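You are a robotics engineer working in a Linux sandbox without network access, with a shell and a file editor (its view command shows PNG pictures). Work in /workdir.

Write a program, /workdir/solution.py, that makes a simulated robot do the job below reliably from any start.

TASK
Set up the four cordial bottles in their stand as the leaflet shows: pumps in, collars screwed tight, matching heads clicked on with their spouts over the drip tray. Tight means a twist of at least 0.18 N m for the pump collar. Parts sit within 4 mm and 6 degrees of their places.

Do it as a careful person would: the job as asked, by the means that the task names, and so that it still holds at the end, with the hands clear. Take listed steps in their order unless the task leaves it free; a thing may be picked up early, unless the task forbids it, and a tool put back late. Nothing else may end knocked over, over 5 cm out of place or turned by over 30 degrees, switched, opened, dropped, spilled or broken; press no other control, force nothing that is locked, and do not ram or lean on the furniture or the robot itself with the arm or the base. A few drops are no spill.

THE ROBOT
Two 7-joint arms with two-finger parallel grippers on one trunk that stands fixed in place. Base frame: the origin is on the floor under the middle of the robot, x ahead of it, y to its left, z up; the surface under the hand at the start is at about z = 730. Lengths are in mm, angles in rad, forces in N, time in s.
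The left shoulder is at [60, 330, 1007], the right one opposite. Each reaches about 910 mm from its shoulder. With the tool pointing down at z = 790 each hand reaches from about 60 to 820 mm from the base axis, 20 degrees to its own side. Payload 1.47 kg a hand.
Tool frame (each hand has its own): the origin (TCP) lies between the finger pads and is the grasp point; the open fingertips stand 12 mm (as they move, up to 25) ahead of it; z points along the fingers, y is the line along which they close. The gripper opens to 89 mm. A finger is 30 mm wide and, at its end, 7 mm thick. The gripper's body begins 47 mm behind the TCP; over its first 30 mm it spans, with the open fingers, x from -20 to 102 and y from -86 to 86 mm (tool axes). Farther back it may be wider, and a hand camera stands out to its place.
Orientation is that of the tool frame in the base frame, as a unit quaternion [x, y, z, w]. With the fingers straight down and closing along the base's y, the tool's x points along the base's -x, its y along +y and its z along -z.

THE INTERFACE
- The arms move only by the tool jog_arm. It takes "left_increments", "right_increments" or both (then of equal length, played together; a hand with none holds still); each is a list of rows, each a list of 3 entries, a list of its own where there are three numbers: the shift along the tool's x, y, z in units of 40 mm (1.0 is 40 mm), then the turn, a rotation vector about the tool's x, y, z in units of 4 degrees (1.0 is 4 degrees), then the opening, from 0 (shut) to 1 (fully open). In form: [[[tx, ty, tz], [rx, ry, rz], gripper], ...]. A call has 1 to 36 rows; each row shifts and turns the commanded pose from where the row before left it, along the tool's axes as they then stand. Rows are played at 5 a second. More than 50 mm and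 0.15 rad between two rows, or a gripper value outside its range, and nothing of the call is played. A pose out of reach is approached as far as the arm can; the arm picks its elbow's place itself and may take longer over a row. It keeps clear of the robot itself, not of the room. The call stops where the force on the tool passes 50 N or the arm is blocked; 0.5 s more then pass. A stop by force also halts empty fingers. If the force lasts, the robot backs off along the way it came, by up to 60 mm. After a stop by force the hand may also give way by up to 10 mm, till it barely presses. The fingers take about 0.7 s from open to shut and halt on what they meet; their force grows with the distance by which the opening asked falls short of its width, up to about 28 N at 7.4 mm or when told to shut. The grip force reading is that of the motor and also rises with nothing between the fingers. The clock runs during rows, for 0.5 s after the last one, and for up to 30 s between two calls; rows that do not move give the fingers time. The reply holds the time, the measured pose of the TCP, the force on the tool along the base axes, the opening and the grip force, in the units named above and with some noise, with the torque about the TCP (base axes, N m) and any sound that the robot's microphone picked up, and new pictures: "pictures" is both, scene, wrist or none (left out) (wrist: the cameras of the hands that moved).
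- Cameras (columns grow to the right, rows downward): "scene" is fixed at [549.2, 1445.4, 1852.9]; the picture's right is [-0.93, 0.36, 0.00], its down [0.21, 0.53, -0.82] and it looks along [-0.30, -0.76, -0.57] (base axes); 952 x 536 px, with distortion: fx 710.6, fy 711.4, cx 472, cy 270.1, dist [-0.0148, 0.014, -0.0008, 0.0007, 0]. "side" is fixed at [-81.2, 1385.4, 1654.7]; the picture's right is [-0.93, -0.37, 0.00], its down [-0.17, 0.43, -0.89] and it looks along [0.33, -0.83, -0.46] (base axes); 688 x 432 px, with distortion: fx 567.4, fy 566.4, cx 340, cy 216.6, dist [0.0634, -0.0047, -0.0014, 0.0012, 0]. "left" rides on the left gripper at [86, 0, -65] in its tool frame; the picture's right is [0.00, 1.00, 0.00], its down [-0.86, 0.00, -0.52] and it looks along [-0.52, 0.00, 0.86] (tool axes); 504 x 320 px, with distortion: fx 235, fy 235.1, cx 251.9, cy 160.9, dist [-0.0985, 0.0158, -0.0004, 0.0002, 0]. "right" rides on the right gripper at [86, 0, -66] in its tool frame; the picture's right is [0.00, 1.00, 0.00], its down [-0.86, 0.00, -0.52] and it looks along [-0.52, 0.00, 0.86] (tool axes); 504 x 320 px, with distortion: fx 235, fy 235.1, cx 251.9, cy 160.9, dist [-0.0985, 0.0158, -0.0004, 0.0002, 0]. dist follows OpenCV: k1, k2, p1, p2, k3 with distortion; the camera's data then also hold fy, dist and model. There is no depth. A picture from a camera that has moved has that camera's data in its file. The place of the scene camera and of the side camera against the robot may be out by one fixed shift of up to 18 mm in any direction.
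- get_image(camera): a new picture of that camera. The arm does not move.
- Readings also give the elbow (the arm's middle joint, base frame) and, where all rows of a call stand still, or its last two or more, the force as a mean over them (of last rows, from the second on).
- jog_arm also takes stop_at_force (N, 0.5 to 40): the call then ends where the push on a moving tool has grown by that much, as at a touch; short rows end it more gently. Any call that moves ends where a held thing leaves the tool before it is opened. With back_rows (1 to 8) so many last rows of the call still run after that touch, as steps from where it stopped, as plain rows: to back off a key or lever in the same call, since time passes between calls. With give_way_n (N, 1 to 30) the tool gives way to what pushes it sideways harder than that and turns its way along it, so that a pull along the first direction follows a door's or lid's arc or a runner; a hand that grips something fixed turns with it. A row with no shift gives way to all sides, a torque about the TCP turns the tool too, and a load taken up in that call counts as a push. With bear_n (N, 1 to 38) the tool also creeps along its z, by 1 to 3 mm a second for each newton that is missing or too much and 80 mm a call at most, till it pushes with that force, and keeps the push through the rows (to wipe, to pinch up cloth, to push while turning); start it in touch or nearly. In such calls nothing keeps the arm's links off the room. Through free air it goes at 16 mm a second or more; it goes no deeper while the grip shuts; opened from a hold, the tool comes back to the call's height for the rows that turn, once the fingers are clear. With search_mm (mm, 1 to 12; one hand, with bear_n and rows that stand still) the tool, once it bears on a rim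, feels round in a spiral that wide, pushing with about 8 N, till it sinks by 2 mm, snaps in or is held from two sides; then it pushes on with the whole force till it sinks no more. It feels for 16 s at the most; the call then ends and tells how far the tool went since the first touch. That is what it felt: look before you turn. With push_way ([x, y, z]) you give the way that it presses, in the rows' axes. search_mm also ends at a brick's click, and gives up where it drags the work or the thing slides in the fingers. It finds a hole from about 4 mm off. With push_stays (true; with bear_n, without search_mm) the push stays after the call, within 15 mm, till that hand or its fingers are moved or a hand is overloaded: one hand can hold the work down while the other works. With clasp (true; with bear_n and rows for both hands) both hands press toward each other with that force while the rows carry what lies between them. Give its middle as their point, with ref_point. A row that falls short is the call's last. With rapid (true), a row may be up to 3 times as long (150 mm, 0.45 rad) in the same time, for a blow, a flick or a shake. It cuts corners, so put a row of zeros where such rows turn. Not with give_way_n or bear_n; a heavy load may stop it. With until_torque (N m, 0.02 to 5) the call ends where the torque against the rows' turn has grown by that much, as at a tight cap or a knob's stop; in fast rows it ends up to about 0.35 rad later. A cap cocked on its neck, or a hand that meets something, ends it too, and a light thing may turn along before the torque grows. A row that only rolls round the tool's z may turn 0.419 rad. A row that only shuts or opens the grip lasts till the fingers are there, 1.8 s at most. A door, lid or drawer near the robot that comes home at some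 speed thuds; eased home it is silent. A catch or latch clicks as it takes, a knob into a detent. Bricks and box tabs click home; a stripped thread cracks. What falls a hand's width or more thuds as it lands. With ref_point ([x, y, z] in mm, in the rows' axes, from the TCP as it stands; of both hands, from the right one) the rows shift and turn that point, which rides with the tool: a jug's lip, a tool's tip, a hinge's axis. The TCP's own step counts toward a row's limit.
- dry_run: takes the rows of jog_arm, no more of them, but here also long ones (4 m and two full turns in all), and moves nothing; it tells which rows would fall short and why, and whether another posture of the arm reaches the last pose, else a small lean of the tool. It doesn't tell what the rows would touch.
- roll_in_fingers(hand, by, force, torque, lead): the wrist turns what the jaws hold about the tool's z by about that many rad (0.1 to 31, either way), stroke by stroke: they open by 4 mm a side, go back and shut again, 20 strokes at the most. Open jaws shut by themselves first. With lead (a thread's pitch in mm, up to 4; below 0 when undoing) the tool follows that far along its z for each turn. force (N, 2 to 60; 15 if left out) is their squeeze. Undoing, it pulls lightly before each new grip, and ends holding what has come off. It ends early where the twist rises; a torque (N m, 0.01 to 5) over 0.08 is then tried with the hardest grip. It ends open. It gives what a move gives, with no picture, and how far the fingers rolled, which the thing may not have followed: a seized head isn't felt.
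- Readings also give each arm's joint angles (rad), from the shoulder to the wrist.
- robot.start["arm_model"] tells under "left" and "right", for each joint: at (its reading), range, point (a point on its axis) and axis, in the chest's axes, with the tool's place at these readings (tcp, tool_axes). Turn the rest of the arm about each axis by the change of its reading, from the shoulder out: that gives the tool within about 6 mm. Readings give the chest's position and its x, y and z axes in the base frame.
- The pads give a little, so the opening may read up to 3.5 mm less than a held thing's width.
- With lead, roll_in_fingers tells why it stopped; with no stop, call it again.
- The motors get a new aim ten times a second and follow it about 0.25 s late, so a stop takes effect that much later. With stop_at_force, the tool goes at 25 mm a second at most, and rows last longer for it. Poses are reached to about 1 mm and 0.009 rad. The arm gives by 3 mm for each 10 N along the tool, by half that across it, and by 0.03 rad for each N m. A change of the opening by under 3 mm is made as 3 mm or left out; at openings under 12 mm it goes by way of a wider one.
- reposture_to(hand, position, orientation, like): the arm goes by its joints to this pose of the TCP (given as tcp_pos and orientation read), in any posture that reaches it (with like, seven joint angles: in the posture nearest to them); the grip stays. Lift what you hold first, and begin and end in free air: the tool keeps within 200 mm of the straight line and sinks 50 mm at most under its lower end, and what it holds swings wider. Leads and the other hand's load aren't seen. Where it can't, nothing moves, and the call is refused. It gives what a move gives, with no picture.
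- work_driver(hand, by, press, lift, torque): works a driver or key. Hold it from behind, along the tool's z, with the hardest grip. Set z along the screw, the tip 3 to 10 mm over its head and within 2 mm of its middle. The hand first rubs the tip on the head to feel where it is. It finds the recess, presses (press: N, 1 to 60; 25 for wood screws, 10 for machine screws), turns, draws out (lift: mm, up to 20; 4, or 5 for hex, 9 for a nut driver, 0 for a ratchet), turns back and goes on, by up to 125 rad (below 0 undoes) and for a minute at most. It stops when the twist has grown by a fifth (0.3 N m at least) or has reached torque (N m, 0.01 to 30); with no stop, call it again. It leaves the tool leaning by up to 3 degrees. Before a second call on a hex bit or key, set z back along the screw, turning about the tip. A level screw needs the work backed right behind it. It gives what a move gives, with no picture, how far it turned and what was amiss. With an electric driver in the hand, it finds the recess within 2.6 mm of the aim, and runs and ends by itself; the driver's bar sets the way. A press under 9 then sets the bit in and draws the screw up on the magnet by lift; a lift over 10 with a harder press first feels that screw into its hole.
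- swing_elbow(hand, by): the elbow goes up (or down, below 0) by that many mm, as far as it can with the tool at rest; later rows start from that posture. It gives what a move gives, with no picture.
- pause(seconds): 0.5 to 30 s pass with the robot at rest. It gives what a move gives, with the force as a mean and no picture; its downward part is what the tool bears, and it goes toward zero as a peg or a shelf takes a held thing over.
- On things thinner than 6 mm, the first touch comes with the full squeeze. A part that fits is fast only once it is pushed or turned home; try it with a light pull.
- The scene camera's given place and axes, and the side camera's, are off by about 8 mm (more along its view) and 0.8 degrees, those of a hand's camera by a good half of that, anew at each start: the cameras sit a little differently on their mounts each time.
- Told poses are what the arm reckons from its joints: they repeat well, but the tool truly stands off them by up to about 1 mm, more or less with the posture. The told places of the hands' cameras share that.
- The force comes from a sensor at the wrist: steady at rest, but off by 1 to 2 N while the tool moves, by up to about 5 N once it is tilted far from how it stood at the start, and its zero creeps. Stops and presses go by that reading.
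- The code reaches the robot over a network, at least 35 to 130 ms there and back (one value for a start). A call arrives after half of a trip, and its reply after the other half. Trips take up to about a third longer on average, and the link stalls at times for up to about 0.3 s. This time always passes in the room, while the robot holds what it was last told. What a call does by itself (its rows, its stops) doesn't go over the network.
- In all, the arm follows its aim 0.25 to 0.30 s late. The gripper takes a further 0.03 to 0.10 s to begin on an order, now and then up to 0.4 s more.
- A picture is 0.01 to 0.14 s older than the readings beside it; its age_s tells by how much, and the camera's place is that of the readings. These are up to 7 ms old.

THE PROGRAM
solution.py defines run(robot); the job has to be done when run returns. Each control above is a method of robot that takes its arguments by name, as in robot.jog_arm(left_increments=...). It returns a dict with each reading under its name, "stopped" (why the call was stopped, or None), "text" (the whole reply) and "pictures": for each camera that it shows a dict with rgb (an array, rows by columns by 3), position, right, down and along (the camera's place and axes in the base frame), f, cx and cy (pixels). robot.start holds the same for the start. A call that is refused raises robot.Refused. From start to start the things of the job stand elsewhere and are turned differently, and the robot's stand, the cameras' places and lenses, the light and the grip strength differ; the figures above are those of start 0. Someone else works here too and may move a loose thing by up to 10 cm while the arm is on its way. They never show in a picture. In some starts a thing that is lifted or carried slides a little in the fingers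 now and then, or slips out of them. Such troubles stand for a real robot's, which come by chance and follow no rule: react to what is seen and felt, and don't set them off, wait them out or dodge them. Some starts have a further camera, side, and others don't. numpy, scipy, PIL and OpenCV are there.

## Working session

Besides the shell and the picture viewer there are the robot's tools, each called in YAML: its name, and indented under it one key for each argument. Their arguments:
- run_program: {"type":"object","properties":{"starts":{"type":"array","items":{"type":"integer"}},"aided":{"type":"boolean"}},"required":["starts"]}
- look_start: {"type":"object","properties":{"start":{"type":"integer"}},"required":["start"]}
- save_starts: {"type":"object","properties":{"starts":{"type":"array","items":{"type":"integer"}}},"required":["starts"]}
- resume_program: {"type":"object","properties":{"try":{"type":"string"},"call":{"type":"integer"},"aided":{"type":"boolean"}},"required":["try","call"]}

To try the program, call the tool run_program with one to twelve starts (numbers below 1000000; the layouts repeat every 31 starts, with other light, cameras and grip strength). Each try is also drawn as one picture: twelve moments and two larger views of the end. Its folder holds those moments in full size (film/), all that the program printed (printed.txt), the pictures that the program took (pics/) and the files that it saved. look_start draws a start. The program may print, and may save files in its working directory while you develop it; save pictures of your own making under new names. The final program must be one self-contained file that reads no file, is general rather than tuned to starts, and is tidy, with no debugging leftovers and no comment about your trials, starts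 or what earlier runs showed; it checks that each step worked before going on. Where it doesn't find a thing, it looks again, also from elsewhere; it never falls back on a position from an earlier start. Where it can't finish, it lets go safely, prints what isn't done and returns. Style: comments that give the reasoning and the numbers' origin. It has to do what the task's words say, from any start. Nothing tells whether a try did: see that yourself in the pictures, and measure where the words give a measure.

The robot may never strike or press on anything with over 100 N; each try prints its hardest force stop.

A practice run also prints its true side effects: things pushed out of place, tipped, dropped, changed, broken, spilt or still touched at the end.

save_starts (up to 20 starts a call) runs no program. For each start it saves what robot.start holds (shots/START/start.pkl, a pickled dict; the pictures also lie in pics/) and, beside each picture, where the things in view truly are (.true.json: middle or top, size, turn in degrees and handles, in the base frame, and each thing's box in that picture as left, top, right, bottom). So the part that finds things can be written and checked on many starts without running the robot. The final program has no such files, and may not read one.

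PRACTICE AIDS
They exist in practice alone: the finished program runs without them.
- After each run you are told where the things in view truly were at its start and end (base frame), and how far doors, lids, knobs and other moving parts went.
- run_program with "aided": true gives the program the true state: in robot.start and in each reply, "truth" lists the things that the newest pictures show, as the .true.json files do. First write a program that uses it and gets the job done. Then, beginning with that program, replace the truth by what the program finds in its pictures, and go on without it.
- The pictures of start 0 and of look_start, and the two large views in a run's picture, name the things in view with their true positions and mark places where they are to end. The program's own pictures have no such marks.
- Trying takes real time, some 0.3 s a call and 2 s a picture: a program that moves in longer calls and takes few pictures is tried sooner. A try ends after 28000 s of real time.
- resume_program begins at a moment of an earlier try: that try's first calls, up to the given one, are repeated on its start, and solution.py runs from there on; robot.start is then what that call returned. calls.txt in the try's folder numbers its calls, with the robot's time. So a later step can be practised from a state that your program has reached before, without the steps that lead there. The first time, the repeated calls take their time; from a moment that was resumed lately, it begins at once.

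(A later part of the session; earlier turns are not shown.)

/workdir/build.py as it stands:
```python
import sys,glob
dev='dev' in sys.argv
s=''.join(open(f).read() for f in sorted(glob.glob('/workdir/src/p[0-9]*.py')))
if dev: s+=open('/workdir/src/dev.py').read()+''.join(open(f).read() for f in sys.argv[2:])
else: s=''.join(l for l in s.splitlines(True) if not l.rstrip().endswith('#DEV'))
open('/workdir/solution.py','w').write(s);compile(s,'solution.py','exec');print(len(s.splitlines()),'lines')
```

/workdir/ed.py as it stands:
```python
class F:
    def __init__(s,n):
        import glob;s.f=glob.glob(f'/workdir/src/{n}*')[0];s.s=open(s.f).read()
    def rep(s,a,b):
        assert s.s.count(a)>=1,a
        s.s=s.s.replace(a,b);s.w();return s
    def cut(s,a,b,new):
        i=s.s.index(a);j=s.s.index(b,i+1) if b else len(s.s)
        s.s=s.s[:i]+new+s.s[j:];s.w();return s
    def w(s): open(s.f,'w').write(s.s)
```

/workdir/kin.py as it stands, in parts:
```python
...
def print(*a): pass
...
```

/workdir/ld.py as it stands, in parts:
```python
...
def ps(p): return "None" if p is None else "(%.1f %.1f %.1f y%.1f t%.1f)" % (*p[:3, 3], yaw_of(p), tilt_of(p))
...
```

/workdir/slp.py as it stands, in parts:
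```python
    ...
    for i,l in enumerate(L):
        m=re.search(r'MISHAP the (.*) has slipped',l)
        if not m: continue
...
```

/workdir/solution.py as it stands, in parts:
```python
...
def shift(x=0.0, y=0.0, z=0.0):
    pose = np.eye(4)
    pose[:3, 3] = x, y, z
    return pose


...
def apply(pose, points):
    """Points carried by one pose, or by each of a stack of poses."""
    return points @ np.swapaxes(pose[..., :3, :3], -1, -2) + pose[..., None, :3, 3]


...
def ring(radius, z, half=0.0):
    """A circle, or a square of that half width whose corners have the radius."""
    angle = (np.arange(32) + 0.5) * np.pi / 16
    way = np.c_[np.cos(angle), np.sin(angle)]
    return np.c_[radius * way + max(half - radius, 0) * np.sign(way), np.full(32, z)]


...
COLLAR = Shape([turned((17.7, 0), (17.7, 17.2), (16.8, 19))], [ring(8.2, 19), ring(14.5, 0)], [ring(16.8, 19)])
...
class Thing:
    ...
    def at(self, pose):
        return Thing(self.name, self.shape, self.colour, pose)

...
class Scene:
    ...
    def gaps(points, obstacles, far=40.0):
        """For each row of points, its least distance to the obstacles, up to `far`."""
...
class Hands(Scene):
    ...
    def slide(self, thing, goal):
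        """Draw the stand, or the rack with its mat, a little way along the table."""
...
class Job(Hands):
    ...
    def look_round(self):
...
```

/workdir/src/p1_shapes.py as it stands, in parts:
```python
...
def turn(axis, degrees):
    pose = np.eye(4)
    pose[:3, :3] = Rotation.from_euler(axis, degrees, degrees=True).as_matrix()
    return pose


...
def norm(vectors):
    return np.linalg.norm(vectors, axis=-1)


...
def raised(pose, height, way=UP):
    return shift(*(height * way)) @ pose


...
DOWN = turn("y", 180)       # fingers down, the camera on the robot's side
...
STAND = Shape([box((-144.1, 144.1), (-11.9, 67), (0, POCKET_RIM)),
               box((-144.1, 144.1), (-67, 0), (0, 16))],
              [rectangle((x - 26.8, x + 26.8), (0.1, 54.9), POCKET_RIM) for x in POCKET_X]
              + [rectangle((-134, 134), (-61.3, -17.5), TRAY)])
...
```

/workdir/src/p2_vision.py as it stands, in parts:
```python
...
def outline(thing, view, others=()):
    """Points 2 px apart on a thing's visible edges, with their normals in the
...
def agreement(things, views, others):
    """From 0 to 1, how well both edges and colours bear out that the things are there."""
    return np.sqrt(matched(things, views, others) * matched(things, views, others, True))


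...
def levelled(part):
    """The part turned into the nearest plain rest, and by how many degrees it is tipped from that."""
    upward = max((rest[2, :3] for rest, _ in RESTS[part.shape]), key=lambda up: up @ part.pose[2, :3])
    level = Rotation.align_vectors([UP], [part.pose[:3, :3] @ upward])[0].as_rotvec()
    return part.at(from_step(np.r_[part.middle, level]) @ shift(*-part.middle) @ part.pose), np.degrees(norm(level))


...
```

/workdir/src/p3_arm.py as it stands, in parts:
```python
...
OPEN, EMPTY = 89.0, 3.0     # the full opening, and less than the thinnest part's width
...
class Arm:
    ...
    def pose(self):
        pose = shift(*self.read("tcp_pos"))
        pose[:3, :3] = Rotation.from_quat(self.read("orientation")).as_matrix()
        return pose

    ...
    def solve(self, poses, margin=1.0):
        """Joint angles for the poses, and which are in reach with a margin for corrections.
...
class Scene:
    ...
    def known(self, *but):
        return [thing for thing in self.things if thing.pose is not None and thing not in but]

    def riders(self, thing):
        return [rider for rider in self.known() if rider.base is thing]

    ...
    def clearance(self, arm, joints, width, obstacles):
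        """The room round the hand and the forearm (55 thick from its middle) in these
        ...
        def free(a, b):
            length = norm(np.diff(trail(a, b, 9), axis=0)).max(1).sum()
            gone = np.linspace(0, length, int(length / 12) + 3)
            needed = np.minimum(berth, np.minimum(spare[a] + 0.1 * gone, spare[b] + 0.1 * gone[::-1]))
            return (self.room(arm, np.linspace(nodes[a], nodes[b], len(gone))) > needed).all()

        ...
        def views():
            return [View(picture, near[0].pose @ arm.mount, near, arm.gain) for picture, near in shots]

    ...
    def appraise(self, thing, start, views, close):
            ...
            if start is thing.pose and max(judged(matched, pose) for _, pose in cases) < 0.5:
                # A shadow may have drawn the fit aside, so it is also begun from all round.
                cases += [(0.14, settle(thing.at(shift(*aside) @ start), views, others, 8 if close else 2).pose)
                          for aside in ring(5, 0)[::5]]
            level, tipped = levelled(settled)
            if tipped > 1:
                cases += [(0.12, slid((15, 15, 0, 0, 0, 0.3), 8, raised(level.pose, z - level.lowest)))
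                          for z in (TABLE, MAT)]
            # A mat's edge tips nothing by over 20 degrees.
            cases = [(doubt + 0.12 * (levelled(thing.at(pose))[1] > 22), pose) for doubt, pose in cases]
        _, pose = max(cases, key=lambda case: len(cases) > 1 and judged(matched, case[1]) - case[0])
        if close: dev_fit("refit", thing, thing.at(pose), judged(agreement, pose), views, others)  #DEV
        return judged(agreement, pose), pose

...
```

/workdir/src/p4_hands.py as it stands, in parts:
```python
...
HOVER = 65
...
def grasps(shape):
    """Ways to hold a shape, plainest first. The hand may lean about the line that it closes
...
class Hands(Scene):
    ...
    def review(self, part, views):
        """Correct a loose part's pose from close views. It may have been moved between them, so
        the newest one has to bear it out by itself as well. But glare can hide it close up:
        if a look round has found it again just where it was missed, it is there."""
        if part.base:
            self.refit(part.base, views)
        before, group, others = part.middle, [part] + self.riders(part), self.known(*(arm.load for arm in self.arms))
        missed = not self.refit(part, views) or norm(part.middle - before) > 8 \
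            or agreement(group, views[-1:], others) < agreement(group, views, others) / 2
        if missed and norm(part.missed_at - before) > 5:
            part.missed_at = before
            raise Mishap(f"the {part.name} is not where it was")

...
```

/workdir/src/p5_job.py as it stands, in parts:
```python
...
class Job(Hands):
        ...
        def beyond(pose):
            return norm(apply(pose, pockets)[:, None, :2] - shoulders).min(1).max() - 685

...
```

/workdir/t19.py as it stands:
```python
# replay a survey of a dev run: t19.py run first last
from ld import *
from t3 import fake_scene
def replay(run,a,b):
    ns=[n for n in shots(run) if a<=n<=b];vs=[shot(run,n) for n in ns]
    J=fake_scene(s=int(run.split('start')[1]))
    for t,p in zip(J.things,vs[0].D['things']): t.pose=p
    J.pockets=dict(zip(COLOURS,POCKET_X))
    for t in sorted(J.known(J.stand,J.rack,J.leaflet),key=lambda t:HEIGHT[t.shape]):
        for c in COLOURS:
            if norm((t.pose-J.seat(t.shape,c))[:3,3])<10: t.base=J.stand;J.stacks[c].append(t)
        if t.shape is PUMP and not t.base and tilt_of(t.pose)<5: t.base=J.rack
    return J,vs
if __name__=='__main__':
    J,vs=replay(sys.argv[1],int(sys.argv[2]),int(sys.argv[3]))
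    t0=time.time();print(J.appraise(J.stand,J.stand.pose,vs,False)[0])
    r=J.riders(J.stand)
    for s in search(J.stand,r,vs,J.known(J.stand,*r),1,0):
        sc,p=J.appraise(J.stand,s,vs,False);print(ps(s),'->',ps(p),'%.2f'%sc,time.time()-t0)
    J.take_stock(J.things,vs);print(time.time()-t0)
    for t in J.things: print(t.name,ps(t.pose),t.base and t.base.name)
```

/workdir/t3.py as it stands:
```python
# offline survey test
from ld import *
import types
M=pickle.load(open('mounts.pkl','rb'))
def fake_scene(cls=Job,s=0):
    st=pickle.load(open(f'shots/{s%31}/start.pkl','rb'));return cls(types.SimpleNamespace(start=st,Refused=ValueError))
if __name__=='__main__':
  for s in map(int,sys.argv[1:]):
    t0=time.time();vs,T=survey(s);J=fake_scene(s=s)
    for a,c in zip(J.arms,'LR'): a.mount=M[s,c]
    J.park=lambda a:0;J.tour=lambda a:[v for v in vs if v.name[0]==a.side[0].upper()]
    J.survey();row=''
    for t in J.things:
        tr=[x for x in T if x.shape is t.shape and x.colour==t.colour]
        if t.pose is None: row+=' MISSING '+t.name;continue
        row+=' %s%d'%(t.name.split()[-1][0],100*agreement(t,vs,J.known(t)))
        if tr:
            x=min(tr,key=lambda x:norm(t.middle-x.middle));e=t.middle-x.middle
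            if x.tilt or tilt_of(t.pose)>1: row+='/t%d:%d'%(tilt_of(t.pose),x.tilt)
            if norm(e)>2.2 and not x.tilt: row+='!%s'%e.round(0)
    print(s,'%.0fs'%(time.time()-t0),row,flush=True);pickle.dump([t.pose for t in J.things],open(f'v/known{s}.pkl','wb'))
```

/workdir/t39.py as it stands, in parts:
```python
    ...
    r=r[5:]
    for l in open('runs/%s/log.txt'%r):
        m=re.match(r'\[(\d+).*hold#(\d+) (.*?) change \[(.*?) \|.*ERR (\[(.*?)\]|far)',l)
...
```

```bash
cd /workdir && cat > t40.py <<'EOF'
from t19 import *
J,vs=replay('025_start238',357,357)
print(ps(J.stand.pose),[(c,len(s)) for c,s in J.stacks.items()])
print(len(grasps(STAND)))
for g in grasps(STAND):
    if g.width<50: continue
    row=[]
    tool=J.stand.pose@g.pose
    for arm in J.arms:
        poses=np.array([raised(tool,h) for h in np.linspace(0,HOVER,5)])
        j,r=arm.solve(poses)
        row.append((arm.side,r.astype(int).tolist(),J.clearance(arm,j,OPEN,J.known(J.stand)).round(0).tolist()))
    print('%.1f'%g.cost,ps(tool@DOWN),row)
EOF
python3 t40.py; cat ld.py | head -40
```

```text
(693.5 27.3 730.0 y-104.4 t0.0) [('teal', 3), ('green', 2), ('red', 2), ('yellow', 2)]
144
6.0 (752.6 146.3 774.3 y-104.4 t0.0) [('left', [0, 0, 0, 0, 0], [-35.0, -32.0, -20.0, -9.0, -9.0]), ('right', [0, 0, 0, 0, 0], [8.0, 13.0, 19.0, 25.0, 29.0])]
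6.0 (752.6 146.3 774.3 y75.6 t0.0) [('left', [0, 0, 0, 0, 0], [-35.0, -32.0, -20.0, -9.0, -9.0]), ('right', [0, 0, 0, 0, 0], [8.0, 13.0, 19.0, 26.0, 29.0])]
9.0 (752.6 146.4 777.6 y-104.4 t15.0) [('left', [0, 0, 0, 0, 0], [-44.0, -39.0, -28.0, -12.0, -5.0]), ('right', [0, 0, 0, 0, 0], [-73.0, -17.0, -21.0, -14.0, -7.0])]
9.0 (752.6 146.3 777.6 y75.6 t15.0) [('left', [0, 0, 0, 0, 0], [-14.0, -14.0, -8.0, -4.0, -5.0]), ('right', [0, 0, 0, 0, 0], [40.0, 40.0, 40.0, 40.0, 40.0])]
10.5 (752.6 146.3 777.3 y-104.4 t0.0) [('left', [0, 0, 0, 0, 0], [-35.0, -30.0, -18.0, -11.0, -9.0]), ('right', [0, 0, 0, 0, 0], [8.0, 13.0, 21.0, 26.0, 30.0])]
10.5 (752.6 146.3 777.3 y75.6 t0.0) [('left', [0, 0, 0, 0, 0], [-35.0, -30.0, -18.0, -11.0, -9.0]), ('right', [0, 0, 0, 0, 0], [7.0, 13.0, 21.0, 26.0, 29.0])]
11.0 (752.6 146.3 777.6 y-104.4 t15.0) [('left', [0, 0, 0, 0, 0], [-14.0, -14.0, -8.0, -4.0, -5.0]), ('right', [0, 0, 0, 0, 0], [40.0, 40.0, 40.0, 40.0, 40.0])]
11.0 (752.6 146.4 777.6 y75.6 t15.0) [('left', [0, 0, 0, 0, 0], [-44.0, -39.0, -28.0, -12.0, -7.0]), ('right', [0, 0, 0, 0, 0], [-73.0, -17.0, -21.0, -15.0, -9.0])]
12.0 (752.6 146.4 779.7 y-104.4 t30.0) [('left', [0, 0, 0, 0, 0], [-41.0, -38.0, -32.0, -21.0, -9.0]), ('right', [0, 0, 0, 0, 0], [-41.0, 40.0, 40.0, -30.0, -9.0])]
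12.0 (752.6 146.3 779.7 y75.6 t30.0) [('left', [0, 0, 0, 0, 0], [-8.0, -6.0, -3.0, 5.0, 8.0]), ('right', [0, 0, 0, 0, 0], [40.0, 40.0, 40.0, 40.0, 40.0])]
12.0 (687.8 -105.4 774.3 y-104.4 t0.0) [('left', [0, 0, 0, 0, 0], [-19.0, -114.0, -32.0, -25.0, -22.0]), ('right', [1, 1, 1, 1, 1], [-34.0, -31.0, -19.0, -8.0, -5.0])]
12.0 (687.8 -105.4 774.3 y75.6 t0.0) [('left', [0, 0, 0, 0, 0], [-18.0, -114.0, -32.0, -25.0, -21.0]), ('right', [1, 1, 1, 1, 1], [-34.0, -31.0, -19.0, -8.0, -5.0])]
13.5 (752.4 145.6 780.5 y-104.4 t15.0) [('left', [0, 0, 0, 0, 0], [-43.0, -37.0, -25.0, -9.0, -8.0]), ('right', [0, 0, 0, 0, 0], [-61.0, -18.0, -22.0, -14.0, -6.0])]
13.5 (752.8 147.0 780.5 y75.6 t15.0) [('left', [0, 0, 0, 0, 0], [-13.0, -13.0, -5.0, -4.0, -2.0]), ('right', [0, 0, 0, 0, 0], [40.0, 40.0, 40.0, 40.0, 40.0])]
15.0 (752.6 146.3 780.3 y-104.4 t0.0) [('left', [0, 0, 0, 0, 0], [-35.0, -27.0, -16.0, -10.0, -7.0]), ('right', [0, 0, 0, 0, 0], [9.0, 14.0, 23.0, 26.0, 30.0])]
15.0 (752.6 146.2 780.5 y-104.4 t45.0) [('left', [0, 0, 0, 0, 0], [-224.0, -215.0, -144.0, -41.0, -23.0]), ('right', [0, 0, 0, 0, 0], [-51.0, -45.0, -44.0, -43.0, -32.0])]
15.0 (752.6 146.3 780.3 y75.6 t0.0) [('left', [0, 0, 0, 0, 0], [-35.0, -27.0, -16.0, -10.0, -7.0]), ('right', [0, 0, 0, 0, 0], [9.0, 14.0, 24.0, 26.0, 31.0])]
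15.0 (752.6 146.5 780.5 y75.6 t45.0) [('left', [0, 0, 0, 0, 0], [-8.0, -16.0, -52.0, -19.0, 20.0]), ('right', [0, 0, 0, 0, 0], [40.0, 40.0, 40.0, 40.0, 40.0])]
15.0 (687.8 -105.4 777.6 y-104.4 t15.0) [('left', [0, 0, 0, 0, 0], [-15.0, 5.0, -16.0, 7.0, 15.0]), ('right', [1, 1, 1, 1, 1], [-13.0, -13.0, -8.0, 0.0, 5.0])]
15.0 (687.7 -105.5 777.6 y75.6 t15.0) [('left', [0, 0, 0, 0, 0], [-369.0, -258.0, -16.0, -3.0, -14.0]), ('right', [1, 1, 1, 1, 1], [-45.0, -40.0, -28.0, -12.0, -5.0])]
15.5 (752.8 147.0 780.5 y-104.4 t15.0) [('left', [0, 0, 0, 0, 0], [-13.0, -13.0, -5.0, -4.0, -2.0]), ('right', [0, 0, 0, 0, 0], [40.0, 40.0, 40.0, 40.0, 40.0])]
15.5 (752.4 145.6 780.5 y75.6 t15.0) [('left', [0, 0, 0, 0, 0], [-43.0, -37.0, -25.0, -9.0, -9.0]), ('right', [0, 0, 0, 0, 0], [-61.0, -18.0, -22.0, -14.0, -7.0])]
16.0 (752.6 146.3 779.7 y-104.4 t30.0) [('left', [0, 0, 0, 0, 0], [0.0, 0.0, 2.0, 8.0, 8.0]), ('right', [0, 0, 0, 0, 0], [40.0, 40.0, 40.0, 40.0, 40.0])]
16.0 (752.6 146.4 779.7 y75.6 t30.0) [('left', [0, 0, 0, 0, 0], [-41.0, -38.0, -32.0, -21.0, -9.0]), ('right', [0, 0, 0, 0, 0], [-41.0, 14.0, 34.0, -30.0, -8.0])]
16.5 (752.2 144.9 782.3 y-104.4 t30.0) [('left', [0, 0, 0, 0, 0], [-42.0, -39.0, -32.0, -20.0, -9.0]), ('right', [0, 0, 0, 0, 0], [-353.0, 40.0, 40.0, -20.0, -14.0])]
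16.5 (753.0 147.8 782.3 y75.6 t30.0) [('left', [0, 0, 0, 0, 0], [-7.0, -4.0, -3.0, 8.0, 9.0]), ('right', [0, 0, 0, 0, 0], [40.0, 40.0, 40.0, 40.0, 40.0])]
16.5 (687.8 -105.4 777.3 y-104.4 t0.0) [('left', [0, 0, 0, 0, 0], [-40.0, -101.0, -23.0, -25.0, -24.0]), ('right', [1, 1, 1, 1, 1], [-34.0, -29.0, -17.0, -10.0, -5.0])]
16.5 (687.8 -105.4 777.3 y75.6 t0.0) [('left', [0, 0, 0, 0, 0], [-39.0, -101.0, -24.0, -25.0, -25.0]), ('right', [1, 1, 1, 1, 1], [-34.0, -29.0, -17.0, -11.0, -5.0])]
17.0 (687.7 -105.5 777.6 y-104.4 t15.0) [('left', [0, 0, 0, 0, 0], [-369.0, -258.0, -16.0, -4.0, -15.0]), ('right', [1, 1, 1, 1, 1], [-45.0, -40.0, -28.0, -12.0, -5.0])]
17.0 (687.8 -105.4 777.6 y75.6 t15.0) [('left', [0, 0, 0, 0, 0], [-15.0, 5.0, -16.0, 7.0, 15.0]), ('right', [1, 1, 1, 1, 1], [-13.0, -13.0, -8.0, -2.0, 5.0])]
18.0 (752.2 144.9 783.4 y-104.4 t15.0) [('left', [0, 0, 0, 0, 0], [-43.0, -34.0, -22.0, -8.0, -9.0]), ('right', [0, 0, 0, 0, 0], [-49.0, -19.0, -22.0, -23.0, -6.0])]
18.0 (753.0 147.8 783.4 y75.6 t15.0) [('left', [0, 0, 0, 0, 0], [-12.0, -12.0, -2.0, -4.0, 1.0]), ('right', [0, 0, 0, 0, 0], [40.0, 40.0, 40.0, 40.0, 40.0])]
18.0 (752.7 146.8 779.8 y75.6 t60.0) [('left', [0, 0, 0, 0, 0], [-332.0, -298.0, -294.0, -17.0, -20.0]), ('right', [0, 0, 0, 0, 0], [40.0, 40.0, 40.0, 40.0, 40.0])]
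18.0 (687.8 -105.4 779.7 y-104.4 t30.0) [('left', [0, 0, 0, 0, 0], [31.0, 31.0, 31.0, 39.0, 40.0]), ('right', [1, 1, 1, 1, 1], [-8.0, -10.0, -8.0, -1.0, 1.0])]
18.0 (687.8 -105.5 779.7 y75.6 t30.0) [('left', [0, 0, 0, 0, 0], [-43.0, -39.0, -34.0, -22.0, -10.0]), ('right', [0, 0, 0, 0, 0], [-108.0, -24.0, -28.0, -27.0, -23.0])]
19.5 (752.0 144.2 782.6 y-104.4 t45.0) [('left', [0, 0, 0, 0, 0], [-241.0, -231.0, -156.0, -35.0, -1.0]), ('right', [0, 0, 0, 0, 0], [-49.0, -46.0, -44.0, -41.0, -29.0])]
19.5 (753.2 148.5 782.6 y75.6 t45.0) [('left', [0, 0, 0, 0, 0], [-55.0, -94.0, -63.0, -21.0, 20.0]), ('right', [0, 0, 0, 0, 0], [40.0, 40.0, 40.0, 40.0, 40.0])]
19.5 (687.6 -106.1 780.5 y-104.4 t15.0) [('left', [0, 0, 0, 0, 0], [1.0, 4.0, -19.0, 11.0, 17.0]), ('right', [1, 1, 1, 1, 1], [-12.0, -12.0, -5.0, 1.0, 7.0])]
19.5 (687.9 -104.7 780.5 y75.6 t15.0) [('left', [0, 0, 0, 0, 0], [-32.0, -22.0, -12.0, -2.0, -20.0]), ('right', [1, 1, 1, 1, 1], [-45.0, -38.0, -25.0, -9.0, -2.0])]
20.0 (753.0 147.8 783.4 y-104.4 t15.0) [('left', [0, 0, 0, 0, 0], [-12.0, -12.0, -2.0, -4.0, 1.0]), ('right', [0, 0, 0, 0, 0], [40.0, 40.0, 40.0, 40.0, 40.0])]
20.0 (752.2 144.9 783.4 y75.6 t15.0) [('left', [0, 0, 0, 0, 0], [-43.0, -34.0, -22.0, -8.0, -9.0]), ('right', [0, 0, 0, 0, 0], [-49.0, -19.0, -22.0, -23.0, -5.0])]
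20.5 (753.0 147.8 782.3 y-104.4 t30.0) [('left', [0, 0, 0, 0, 0], [2.0, 2.0, 5.0, 9.0, 9.0]), ('right', [0, 0, 0, 0, 0], [40.0, 40.0, 40.0, 40.0, 40.0])]
20.5 (752.2 144.9 782.3 y75.6 t30.0) [('left', [0, 0, 0, 0, 0], [-42.0, -39.0, -32.0, -20.0, -7.0]), ('right', [0, 0, 0, 0, 0], [-353.0, 15.0, 32.0, -20.0, -14.0])]
21.0 (751.9 143.5 784.9 y-104.4 t30.0) [('left', [0, 0, 0, 0, 0], [-42.0, -40.0, -31.0, -19.0, -8.0]), ('right', [0, 0, 0, 0, 0], [-397.0, 40.0, 40.0, -10.0, -20.0])]
21.0 (753.3 149.2 784.9 y75.6 t30.0) [('left', [0, 0, 0, 0, 0], [-9.0, -1.0, -0.0, 10.0, 12.0]), ('right', [0, 0, 0, 0, 0], [40.0, 40.0, 40.0, 40.0, 40.0])]
21.0 (752.8 147.2 777.8 y75.6 t75.0) [('left', [0, 0, 0, 0, 0], [-530.0, -526.0, -511.0, -427.0, -320.0]), ('right', [0, 0, 0, 0, 0], [40.0, 40.0, 40.0, 40.0, 40.0])]
21.0 (687.8 -105.4 780.3 y-104.4 t0.0) [('left', [0, 0, 0, 0, 0], [-156.0, -85.0, -24.0, -25.0, -4.0]), ('right', [1, 1, 1, 1, 1], [-34.0, -27.0, -15.0, -10.0, -5.0])]
21.0 (687.7 -105.6 780.5 y-104.4 t45.0) [('left', [0, 0, 0, 0, 0], [40.0, 40.0, 40.0, 40.0, 40.0]), ('right', [1, 1, 1, 1, 1], [-4.0, -11.0, -11.0, -8.0, -4.0])]
21.0 (687.8 -105.4 780.3 y75.6 t0.0) [('left', [0, 0, 0, 0, 0], [-156.0, -85.0, -24.0, -25.0, -1.0]), ('right', [1, 1, 1, 1, 1], [-34.0, -27.0, -15.0, -10.0, -5.0])]
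21.0 (687.8 -105.3 780.5 y75.6 t45.0) [('left', [0, 0, 0, 0, 0], [-57.0, -51.0, -48.0, -44.0, -32.0]), ('right', [0, 0, 0, 0, 0], [-24.0, -18.0, -15.0, -3.0, 30.0])]
21.5 (687.9 -104.7 780.5 y-104.4 t15.0) [('left', [0, 0, 0, 0, 0], [-32.0, -23.0, -12.0, -4.0, -20.0]), ('right', [1, 1, 1, 1, 1], [-45.0, -38.0, -25.0, -9.0, -5.0])]
21.5 (687.6 -106.1 780.5 y75.6 t15.0) [('left', [0, 0, 0, 0, 0], [1.0, 5.0, -19.0, 11.0, 17.0]), ('right', [1, 1, 1, 1, 1], [-12.0, -12.0, -5.0, -2.0, 7.0])]
22.0 (687.8 -105.5 779.7 y-104.4 t30.0) [('left', [0, 0, 0, 0, 0], [-43.0, -39.0, -34.0, -22.0, -10.0]), ('right', [0, 0, 0, 0, 0], [-108.0, -23.0, -28.0, -27.0, -23.0])]
22.0 (687.8 -105.4 779.7 y75.6 t30.0) [('left', [0, 0, 0, 0, 0], [31.0, 31.0, 31.0, 39.0, 40.0]), ('right', [1, 1, 1, 1, 1], [-9.0, -11.0, -7.0, -1.0, 2.0])]
22.5 (753.4 149.3 781.3 y75.6 t60.0) [('left', [0, 0, 0, 0, 0], [-333.0, -306.0, -301.0, -210.0, -19.0]), ('right', [0, 0, 0, 0, 0], [40.0, 40.0, 40.0, 40.0, 40.0])]
22.5 (687.4 -106.9 782.3 y-104.4 t30.0) [('left', [0, 0, 0, 0, 0], [18.0, 31.0, 31.0, 40.0, 40.0]), ('right', [1, 1, 1, 1, 1], [-10.0, -10.0, -7.0, -2.0, 2.0])]
22.5 (688.1 -104.0 782.3 y75.6 t30.0) [('left', [0, 0, 0, 0, 0], [-44.0, -41.0, -33.0, -21.0, -7.0]), ('right', [0, 0, 0, 0, 0], [-28.0, -24.0, -31.0, -26.0, -21.0])]
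24.0 (751.5 142.1 784.7 y-104.4 t45.0) [('left', [0, 0, 0, 0, 0], [-260.0, -215.0, -132.0, -44.0, -0.0]), ('right', [0, 0, 0, 0, 0], [-49.0, -45.0, -43.0, -38.0, -27.0])]
24.0 (753.7 150.6 784.7 y75.6 t45.0) [('left', [0, 0, 0, 0, 0], [-123.0, -141.0, -56.0, -9.0, 11.0]), ('right', [0, 0, 0, 0, 0], [40.0, 40.0, 40.0, 40.0, 40.0])]
24.0 (752.9 147.6 774.6 y121.0 t90.0) [('left', [0, 0, 0, 0, 0], [-331.0, -328.0, -324.0, -314.0, -332.0]), ('right', [0, 0, 0, 0, 0], [40.0, 40.0, 40.0, 40.0, 40.0])]
24.0 (687.4 -106.9 783.4 y-104.4 t15.0) [('left', [0, 0, 0, 0, 0], [6.0, 4.0, 24.0, 14.0, 20.0]), ('right', [1, 1, 1, 1, 1], [-11.0, -11.0, -2.0, 2.0, 8.0])]
24.0 (687.6 -105.9 779.8 y-104.4 t60.0) [('left', [0, 0, 0, 0, 0], [40.0, 40.0, 40.0, 40.0, 40.0]), ('right', [1, 1, 1, 1, 1], [-3.0, -3.0, -10.0, -10.0, -4.0])]
24.0 (688.1 -104.0 783.4 y75.6 t15.0) [('left', [0, 0, 0, 0, 0], [-30.0, -28.0, -6.0, -1.0, -23.0]), ('right', [1, 1, 1, 1, 1], [-44.0, -35.0, -22.0, -8.0, -2.0])]
25.0 (753.3 149.2 784.9 y-104.4 t30.0) [('left', [0, 0, 0, 0, 0], [3.0, 3.0, 8.0, 11.0, 12.0]), ('right', [0, 0, 0, 0, 0], [40.0, 40.0, 40.0, 40.0, 40.0])]
25.0 (751.9 143.5 784.9 y75.6 t30.0) [('left', [0, 0, 0, 0, 0], [-42.0, -40.0, -31.0, -19.0, -7.0]), ('right', [0, 0, 0, 0, 0], [-397.0, 16.0, 31.0, -11.0, -20.0])]
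25.5 (753.5 150.0 778.6 y75.6 t75.0) [('left', [0, 0, 0, 0, 0], [-527.0, -524.0, -512.0, -410.0, -303.0]), ('right', [0, 0, 0, 0, 0], [40.0, 40.0, 40.0, 40.0, 40.0])]
25.5 (687.2 -107.6 782.6 y-104.4 t45.0) [('left', [0, 0, 0, 0, 0], [40.0, 40.0, 40.0, 40.0, 40.0]), ('right', [1, 1, 1, 1, 1], [-4.0, -10.0, -9.0, -6.0, -4.0])]
25.5 (688.3 -103.3 782.6 y75.6 t45.0) [('left', [0, 0, 0, 0, 0], [-55.0, -49.0, -46.0, -41.0, -30.0]), ('right', [0, 0, 0, 0, 0], [-22.0, -20.0, -15.0, 1.0, 34.0])]
26.0 (688.1 -104.0 783.4 y-104.4 t15.0) [('left', [0, 0, 0, 0, 0], [-30.0, -28.0, -6.0, -4.0, -23.0]), ('right', [1, 1, 1, 1, 1], [-44.0, -35.0, -22.0, -8.0, -4.0])]
26.0 (687.4 -106.9 783.4 y75.6 t15.0) [('left', [0, 0, 0, 0, 0], [6.0, 5.0, 24.0, 14.0, 20.0]), ('right', [1, 1, 1, 1, 1], [-11.0, -11.0, -2.0, -2.0, 7.0])]
26.5 (688.1 -104.0 782.3 y-104.4 t30.0) [('left', [0, 0, 0, 0, 0], [-44.0, -41.0, -33.0, -21.0, -7.0]), ('right', [0, 0, 0, 0, 0], [-28.0, -24.0, -31.0, -26.0, -21.0])]
26.5 (687.4 -106.9 782.3 y75.6 t30.0) [('left', [0, 0, 0, 0, 0], [18.0, 32.0, 31.0, 40.0, 40.0]), ('right', [1, 1, 1, 1, 1], [-11.0, -11.0, -7.0, -3.0, 1.0])]
27.0 (754.0 151.8 782.8 y75.6 t60.0) [('left', [0, 0, 0, 0, 0], [-334.0, -313.0, -290.0, -191.0, -16.0]), ('right', [0, 0, 0, 0, 0], [40.0, 40.0, 40.0, 40.0, 40.0])]
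27.0 (687.0 -108.3 784.9 y-104.4 t30.0) [('left', [0, 0, 0, 0, 0], [-19.0, 32.0, 34.0, 40.0, 40.0]), ('right', [1, 1, 1, 1, 1], [-10.0, -10.0, -6.0, -3.0, 2.0])]
27.0 (687.5 -106.3 777.8 y-104.4 t75.0) [('left', [0, 0, 0, 0, 0], [15.0, 40.0, 40.0, 40.0, 40.0]), ('right', [1, 1, 1, 1, 1], [-5.0, -3.0, -3.0, -10.0, -11.0])]
27.0 (688.5 -102.6 784.9 y75.6 t30.0) [('left', [0, 0, 0, 0, 0], [-43.0, -42.0, -32.0, -20.0, -5.0]), ('right', [0, 0, 0, 0, 0], [-22.0, -25.0, -29.0, -24.0, -20.0])]
28.5 (753.7 150.5 774.6 y121.0 t90.0) [('left', [0, 0, 0, 0, 0], [-329.0, -328.0, -322.0, -313.0, -327.0]), ('right', [0, 0, 0, 0, 0], [40.0, 40.0, 40.0, 40.0, 40.0])]
28.5 (687.0 -108.4 781.3 y-104.4 t60.0) [('left', [0, 0, 0, 0, 0], [40.0, 40.0, 40.0, 40.0, 40.0]), ('right', [1, 1, 1, 1, 1], [-3.0, -3.0, -10.0, -11.0, -3.0])]
30.0 (754.3 152.8 779.4 y75.6 t75.0) [('left', [0, 0, 0, 0, 0], [-524.0, -521.0, -497.0, -392.0, -285.0]), ('right', [0, 0, 0, 0, 0], [40.0, 40.0, 40.0, 40.0, 40.0])]
30.0 (686.7 -109.7 784.7 y-104.4 t45.0) [('left', [0, 0, 0, 0, 0], [40.0, 40.0, 40.0, 40.0, 40.0]), ('right', [1, 1, 1, 1, 1], [-3.0, -10.0, -11.0, -4.0, -3.0])]
30.0 (687.4 -106.7 774.6 y121.0 t90.0) [('left', [0, 0, 0, 0, 0], [23.0, 40.0, 40.0, 40.0, 40.0]), ('right', [1, 1, 1, 1, 1], [-70.0, -20.0, -8.0, -3.0, -4.0])]
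30.0 (688.9 -101.2 784.7 y75.6 t45.0) [('left', [0, 0, 0, 0, 0], [-52.0, -47.0, -44.0, -38.0, -27.0]), ('right', [0, 0, 0, 0, 0], [-19.0, -20.0, -10.0, 23.0, 39.0])]
31.0 (688.5 -102.6 784.9 y-104.4 t30.0) [('left', [0, 0, 0, 0, 0], [-43.0, -42.0, -32.0, -20.0, -5.0]), ('right', [0, 0, 0, 0, 0], [-23.0, -25.0, -29.0, -24.0, -20.0])]
31.0 (687.0 -108.3 784.9 y75.6 t30.0) [('left', [0, 0, 0, 0, 0], [-18.0, 32.0, 34.0, 40.0, 40.0]), ('right', [1, 1, 1, 1, 1], [-10.0, -11.0, -7.0, -3.0, 2.0])]
31.5 (686.8 -109.1 778.6 y-104.4 t75.0) [('left', [0, 0, 0, 0, 0], [-78.0, 40.0, 40.0, 40.0, 40.0]), ('right', [1, 1, 1, 1, 1], [-6.0, -3.0, -3.0, -10.0, -11.0])]
33.0 (754.4 153.4 774.6 y121.0 t90.0) [('left', [0, 0, 0, 0, 0], [-323.0, -324.0, -320.0, -312.0, -305.0]), ('right', [0, 0, 0, 0, 0], [40.0, 40.0, 40.0, 40.0, 40.0])]
33.0 (686.4 -110.9 782.8 y-104.4 t60.0) [('left', [0, 0, 0, 0, 0], [40.0, 40.0, 40.0, 40.0, 40.0]), ('right', [1, 1, 1, 1, 1], [-3.0, -3.0, -11.0, -11.0, -3.0])]
34.5 (686.7 -109.6 774.6 y121.0 t90.0) [('left', [0, 0, 0, 0, 0], [26.0, 40.0, 1.0, 40.0, 40.0]), ('right', [1, 1, 1, 1, 1], [-70.0, -19.0, -6.0, -2.0, -3.0])]
36.0 (686.1 -111.9 779.4 y-104.4 t75.0) [('left', [0, 0, 0, 0, 0], [-143.0, 40.0, 40.0, 40.0, 40.0]), ('right', [1, 1, 1, 1, 1], [-5.0, -4.0, -4.0, -11.0, -11.0])]
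39.0 (685.9 -112.5 774.6 y121.0 t90.0) [('left', [0, 0, 0, 0, 0], [29.0, 40.0, -33.0, 40.0, 40.0]), ('right', [1, 1, 1, 1, 1], [-70.0, -18.0, -4.0, -1.0, -3.0])]
# offline access to dev-run shots
import os;os.environ["OMP_NUM_THREADS"]=os.environ["OPENBLAS_NUM_THREADS"]="1"
import pickle,glob,time,sys
exec(open('/workdir/dv.py').read().replace('p[12]*','p[1-9]*'))
np.set_printoptions(suppress=True, linewidth=200, legacy="1.25")
def log(*a): print(*a)
def dev_fit(*a): pass
def dev_hold(*a): pass
def blank():
    return [Thing("stand", STAND, "brown"), Thing("pump rack", RACK, "edge"),Thing("leaflet", LEAFLET, "white")]+[Thing(c+" bottle",BOTTLE,c) for c in COLS]+[Thing("pump",PUMP,"white") for c in COLS]+[Thing(c+" head",HEAD,c) for c in COLS]+[Thing("collar",COLLAR,"black") for c in COLS]
def shot(run,n,load=True):
    d=glob.glob(f'/workdir/runs/{run}')[0];D=pickle.load(open(f'{d}/s{n:04d}.pkl','rb'))
    if D['mount'] is None:
        for f in sorted(glob.glob(d+'/s0*.pkl')):
            E=pickle.load(open(f,'rb'))
            if E['side']==D['side'] and E['mount'] is not None: D['mount'],D['gain']=E['mount'],E['gain'];break
    P=D['P'];P['rgb']=cv2.imdecode(P['rgb'],1);T=blank()
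    for t,p in zip(T,D['things']): t.pose=p
    hand=Thing('hand',hand_shape(round(D['w'])),None,D['pose'])
    v=View(P,D['pose']@D['mount'],[hand]+([T[D['load']]] if load and D['load'] is not None else []),D['gain'])
    v.D=D;v.T=T;v.true=true_things(D['truth']) if D['truth'] else [];v.n=n;v.hand=hand
    return v
def shots(run): return [int(f[-8:-4]) for f in sorted(glob.glob(glob.glob(f'/workdir/runs/{run}')[0]+'/s[0-9]*.pkl'))]
def ps(p): return "None" if p is None else "(%.1f %.1f %.1f y%.1f t%.1f)" % (*p[:3, 3], yaw_of(p), tilt_of(p))
if __name__=='__main__':
    # ld.py run k [t|b|n] n n n
    ims=[]
    for n in sys.argv[4:]:
        v=shot(sys.argv[1],int(n));ims.append(draw(v,{'t':v.true,'b':[t for t in v.T if t.pose is not None],'n':[]}[sys.argv[3]],float(sys.argv[2])))
    mont(ims,'/workdir/v/a.png',2 if len(ims)<5 else 3,1,sys.argv[4:])
```

```bash
cd /workdir && grep -H "is not where it was" runs/0{18,19,20,21,22,23,24,25}_*/log.txt 2>/dev/null | sed 's#runs/##; s#/log.txt##; s# MISHAP the##; s# is not where it was##' | tr '\n' ';' | cut -c1-4000; echo; ls -d runs/0{18,19,20,21,22,23,24,25}_* | wc -l
```

```text
018_start72:[402 878s] pump rack;020_start136:[319 762s] collar;021_start160:[518 1274s] collar;021_start163:[477 1158s] green head;021_start166:[346 771s] collar;021_start170:[647 1557s] teal head;021_start174:[137 296s] green bottle;021_start175:[335 759s] collar;021_start178:[338 802s] collar;023_start207:[35 97s] stand;023_start207:[71 168s] stand;023_start207:[107 242s] stand;023_start207:[143 316s] stand;023_start207:[179 390s] stand;023_start207:[215 468s] stand;023_start208:[422 956s] green head;024_start218:[450 975s] green head;024_start224:[452 1034s] red head;024_start226:[519 1055s] yellow head;024_start231:[70 154s] stand;024_start238:[74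 174s] teal bottle;024_start239:[339 786s] collar;025_start166:[250 527s] collar;025_start207:[85 195s] stand;025_start234:[432 960s] collar;025_start238:[36 96s] stand;

75
```

```bash
cd /workdir && python3 - <<'EOF'
from ed import F
F('p3').rep('''            # A mat's edge tips nothing by over 20 degrees.
            cases = [(doubt + 0.12 * (levelled(thing.at(pose))[1] > 22), pose) for doubt, pose in cases]
''','''            if thing.shape is COLLAR:       # a mat's edge tips it by 20 degrees at most
                cases = [(doubt + 0.12 * (levelled(thing.at(pose))[1] > 22), pose) for doubt, pose in cases]
''')
EOF
cat > x_slide.py <<'EOF'
def _work(self):
    self.draw_stand_near = lambda: None
    self.look_round()
    around = self.known(self.stand)
    opts = [(self.gaps(apply(p, STAND.skin)[None], around)[0] - 0.1 * w[0], i, p) for i, w in enumerate(ring(80, 0)) for p in [shift(*w) @ self.stand.pose]]
    self.slide(self.stand, max(opts)[2])
Job.work = _work
Job.steps_left = lambda s: iter(())
EOF
python3 build.py dev x_slide.py; wc -l solution.py
```

```text
1914 lines
1914 solution.py
```

run_program:
  starts: [19]
  aided: true

```text
start 19: the program ran to its end; ended at 164 s after 68 calls; force stops 0; side effects: none; picture: runs/026_start19/film.png
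truly, at the start (base frame, mm): bottle stand middle [469.0, 78.0, 758.0], turned -89.0 degrees; cordial bottle middle [403.0, 504.0, 807.0], turned 85.0 degrees; pump middle [600.0, -137.0, 825.0], turned -90.0 degrees; cordial bottle middle [396.0, 406.0, 807.0], turned -14.0 degrees; pump middle [600.0, -199.0, 825.0], turned -90.0 degrees; cordial bottle middle [359.0, 317.0, 807.0], turned 1.0 degrees; pump middle [600.0, -261.0, 825.0], turned -90.0 degrees; cordial bottle middle [505.0, 397.0, 807.0], turned 88.0 degrees; pump middle [600.0, -323.0, 825.0], turned -90.0 degrees; pump collar middle [536.0, -142.0, 745.0], turned -23.0 degrees; pump head middle [366.0, -219.0, 748.0], turned 83.0 degrees; pump collar middle [460.0, -141.0, 745.0], turned 132.0 degrees; pump head middle [329.0, -341.0, 742.0], turned 178.0 degrees; pump collar middle [517.0, -261.0, 745.0], turned 109.0 degrees; pump head middle [380.0, -121.0, 748.0], turned 123.0 degrees; pump collar middle [549.0, -322.0, 745.0], turned 178.0 degrees
truly, at the end (base frame, mm): bottle stand middle [390.0, 86.0, 758.0], turned -89.0 degrees; cordial bottle middle [403.0, 504.0, 807.0], turned 85.0 degrees; pump middle [600.0, -137.0, 825.0], turned -90.0 degrees; cordial bottle middle [396.0, 406.0, 807.0], turned -14.0 degrees; pump middle [600.0, -199.0, 825.0], turned -90.0 degrees; cordial bottle middle [359.0, 317.0, 807.0], turned 1.0 degrees; pump middle [600.0, -261.0, 825.0], turned -90.0 degrees; cordial bottle middle [505.0, 397.0, 807.0], turned 88.0 degrees; pump middle [600.0, -323.0, 825.0], turned -90.0 degrees; pump collar middle [536.0, -142.0, 745.0], turned -23.0 degrees; pump head middle [366.0, -219.0, 748.0], turned 83.0 degrees; pump collar middle [460.0, -141.0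, 745.0], turned 132.0 degrees; pump head middle [329.0, -341.0, 742.0], turned 178.0 degrees; pump collar middle [517.0, -261.0, 745.0], turned 109.0 degrees; pump head middle [380.0, -121.0, 748.0], turned 123.0 degrees; pump collar middle [549.0, -322.0, 745.0], turned 178.0 degrees
```

```bash
cd /workdir && python3 - <<'EOF'
from ed import F
F('p5').rep('''        for thing in (self.stand, self.rack):       # further off than it is ever drawn, someone has moved it
            if thing not in self.home or norm((thing.pose - self.home[thing])[:2, 3]) > 48:
                self.home[thing] = thing.pose
''','''        self.home.setdefault(self.stand, self.stand.pose)
        if self.rack not in self.home or norm((self.rack.pose - self.home[self.rack])[:2, 3]) > 48:
            self.home[self.rack] = self.rack.pose       # further off than it is ever drawn, someone has moved it
''').rep('''        A stand too far off is drawn nearer, by less than the 50 mm and 30 degrees allowed."""''',
'''        A stand too far off is drawn nearer, but ends within 50 mm and 30 degrees of its first place."""''').rep('''        if beyond(self.stand.pose) > 0:
            around = self.known(self.stand, *self.riders(self.stand))
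            options =''','''        def free(pose):
            way = np.linspace(apply(self.stand.pose, STAND.skin), apply(pose, STAND.skin), 4)[1:]
            return (self.gaps(way, self.known(self.stand, *self.riders(self.stand))) > (0, 4, 8)).all()

        if beyond(self.stand.pose) > 0:
            options =''').rep('''                       for pose in [self.home[self.stand] @ shift(*way) @ turn("z", spin)]
                       if self.gaps(apply(pose, STAND.skin)[None], around)[0] > 8]''','''                       if free(pose := self.home[self.stand] @ shift(*way) @ turn("z", spin))]''')
EOF
awk -F'[[ ]' '$2>=60 && $2<=71' runs/024_start231/log.txt | grep -v ']      \.' | cut -c1-170; awk -F'[[ ]' '$2>=76 && $2<=86' runs/025_start207/log.txt | grep -v ']      \.' | cut -c1-170; python3 ld.py 024_start231 1 b 70 && cp v/a.png v/b.png; python3 ld.py 025_start207 1 b 85; python3 -c "
import cv2,numpy as np
a=cv2.imread('v/a.png');b=cv2.imread('v/b.png');cv2.imwrite('v/a.png',np.hstack([b[:,:568],a[:,:568]]))"
```

```text
[60 139s]   hold#11 red bottle change [0.6 0.2 -0.0 | -0.0 -0.0 -0.1] vs nominal [0.4 0.2 -0.2 | 0.0 -0.0 -0.1] agr 0.40 ERR [ 0.5  0.8 -0.3] tilt 90
[60 139s] PLACE left cost 1.1 grasp 21.0 foot 0 tool (499.6 62.6 827.7 y-164.6 t75.0) way [0. 0. 1.]
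[63 146s]   hold#12 red bottle change [0.7 -0.1 0.3 | 0.0 -0.0 -0.4] vs nominal [1.1 0.1 0.2 | 0.0 -0.0 -0.5] agr 0.40 ERR [-0.8 -0.6  0.9] tilt 75
[63 146s]   refit#13 stand (478.9 28.3 730.0 y15.3 t0.0) d [0.2 0.2 0. ] agr 0.54 ERR [ 0.9  0.3 -0. ] tilt 0
[70 154s]   hold#14 red bottle change [0.0 0.0 -0.0 | -0.0 -0.0 0.2] vs nominal [1.2 0.1 0.2 | 0.0 -0.0 -0.3] agr 0.41 ERR [-0.6 -0.5 -1. ] tilt 0
[70 154s]   refit#15 stand (478.9 28.3 730.0 y15.3 t0.0) d [-0. -0.  0.] agr 0.54 ERR [ 0.9  0.3 -0. ] tilt 0
[70 154s] MISHAP the stand is not where it was
[79 184s]   hold#5 teal bottle change [1.4 -0.0 1.5 | 0.0 -0.0 -0.2] vs nominal [1.1 -0.0 1.3 | 0.0 -0.1 -0.2] agr 0.24 ERR [-0.5 -0.6  0.5] tilt 90
[79 184s] PLACE right cost 0.7 grasp 15.0 foot 0 tool (663.5 149.8 849.2 y-92.9 t75.1) way [0. 0. 1.]
[81 190s]   hold#6 teal bottle change [0.1 0.0 -0.0 | -0.0 -0.0 0.1] vs nominal [1.2 -0.0 1.3 | 0.0 -0.1 -0.1] agr 0.43 ERR [-0.5 -1.3  0.6] tilt 45
[81 190s]   refit#7 stand (630.8 50.6 730.0 y-93.1 t0.0) d [ 0.3 -0.8 -0. ] agr 0.7 ERR [-0.2 -1.4  0. ] tilt 0
[85 195s]   hold#8 teal bottle change [-0.2 0.0 -0.4 | 0.0 -0.0 0.1] vs nominal [1.0 0.0 0.8 | 0.0 -0.1 -0.1] agr 0.48 ERR [-0.5 -1.2 -0.8] tilt 0
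[85 195s]   refit#9 stand (630.8 50.6 730.0 y-93.1 t0.0) d [ 0.  0. -0.] agr 0.7 ERR [-0.2 -1.4  0. ] tilt 0
[85 195s] MISHAP the stand is not where it was
```

View /workdir/v/a.png

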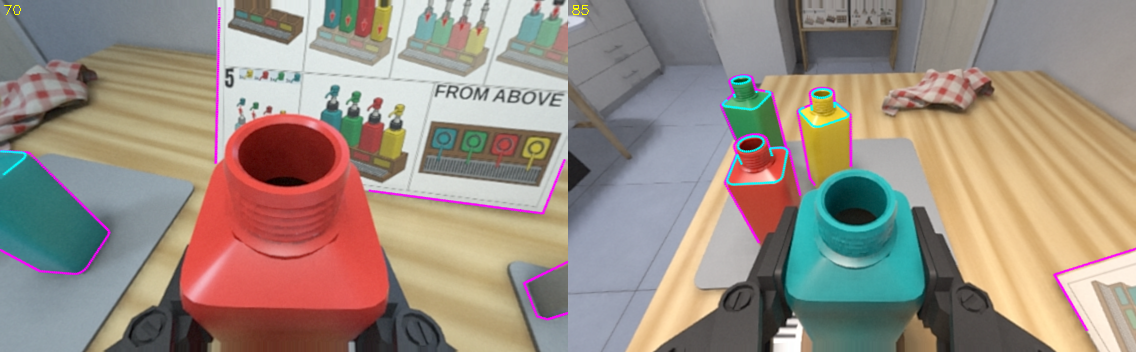

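```bash
cd /workdir && python3 - <<'EOF'
from ed import F
F('p4').rep('''        the newest one has to bear it out by itself as well. But glare can hide it close up:
        if a look round has found it again just where it was missed, it is there."""''','''        the newest one that shows its place has to bear it out by itself as well. But glare can hide
        it close up: if a look round has found it again just where it was missed, it is there."""''').rep('''        before, group, others = part.middle, [part] + self.riders(part), self.known(*(arm.load for arm in self.arms))
''','''        before, group, others = part.middle, [part] + self.riders(part), self.known(*(arm.load for arm in self.arms))
        newest = [view for view in views if len(outline(part, view, others)[0]) > 40][-1:] or views
''').rep("agreement(group, views[-1:], others)","agreement(group, newest, others)")
EOF
cat t36.py; cat t39.py
```

```text
# in-hand check: the belief is displaced upward (as if the part had slid down); t36.py kinds per_run globs
from t19 import *
import re,collections
def put_(a,pose,w):
    a.readings[a.side+'_tcp_pos']=pose[:3,3];a.readings[a.side+'_orientation']=Rotation.from_matrix(pose[:3,:3]).as_quat();a.readings[a.side+'_gripper_width']=w
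def setup(r,n):
    J,_=replay(r,n,n);v=shot(r,n,False);arm=J.arms[v.D['side']=='right'];o=J.other_arm(arm);put_(arm,v.D['pose'],v.D['w']);put_(o,tool_at(*LOOKOUTS[o.side][-1]),89)
    arm.load=J.things[v.D['load']];arm.grasp=Grasp(*v.D['grasp']);return J,arm,v
if __name__=='__main__':
  rng=np.random.default_rng(0);RR=collections.defaultdict(list);tt=[];bad=[]
  for r in sum([sorted(glob.glob('runs/'+a)) for a in sys.argv[3:]],[]):
    r=r[5:]
    for kind in sys.argv[1].split(','):
        C=[]
        for l in open('runs/%s/log.txt'%r):
            m=re.match(r'\[(\d+).*hold#\d+ (\w+ )?%s change \[(.*?) \|.*ERR \[(.*?)\] tilt'%kind,l)
            if m and max(abs(float(x)) for x in m[3].split())<0.8 and max(abs(float(x)) for x in m[4].split())<2.5: C.append(int(m[1]))
        for n in rng.permutation(C)[:int(sys.argv[2])]:
            J,arm,v=setup(r,n);p0=arm.load.pose;big=kind in('bottle','pump')
            for k,(lo,hi) in enumerate([(0,0),(2,6),(6,12)]+[(12,22),(22,35)]*big):
                d=rng.uniform(lo,hi);way=UP if rng.random()<0.6 else -arm.pose[:3,2];way=way-arm.pose[:3,1]*(way@arm.pose[:3,1])+arm.pose[:3,0]*rng.normal()*0.04
                arm.load.pose=raised(p0,d,way/norm(way));t0=time.time();J.check_hold(arm,v,False);tt.append(time.time()-t0);e=norm((arm.load.pose-p0)[:3,3]);RR[kind,k].append(e)
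                if e>2.5: bad.append((r[4:],int(n),kind,round(d),round(e)))
  for kind in sys.argv[1].split(','): print(kind,[ '%d/%d'%((np.array(RR[kind,k])>2.5).sum(),len(RR[kind,k])) for k in range(5) if RR[kind,k]])
  print('cpu %.2f'%np.mean(tt));pickle.dump(bad,open('bad_%s.pkl'%sys.argv[1][:3],'wb'))
# in-hand check replayed on real shots, against the truth
from t36 import *
_S={};exec(re.search(r'def terr.*?ERR far"\n',open('src/dev.py').read(),re.S)[0])
def err(t):
    m=re.search(r'\[(.*?)\]',terr(t));return np.array(m[1].split(),float) if m else np.full(3,99.)
N_=0
for r in sum([sorted(glob.glob('runs/'+a)) for a in sys.argv[1:]],[]):
    r=r[5:]
    for l in open('runs/%s/log.txt'%r):
        m=re.match(r'\[(\d+).*hold#(\d+) (.*?) change \[(.*?) \|.*ERR (\[(.*?)\]|far)',l)
        if m and m[3]!='yellow head':
            J,arm,v=setup(r,int(m[1]));_S['truth']=v.D['truth'];p0=arm.load.pose;e0=err(arm.load);J.check_hold(arm,v,False);e=err(arm.load);old=np.array((m[6] or '99 99 99').split(),float);N_+=1
            if abs(norm(e)-norm(old))>1.5 or norm(e)>4.5: print(r,m[1],m[2],m[3],'before',e0,'old',old,'new',e)
print(N_)
```

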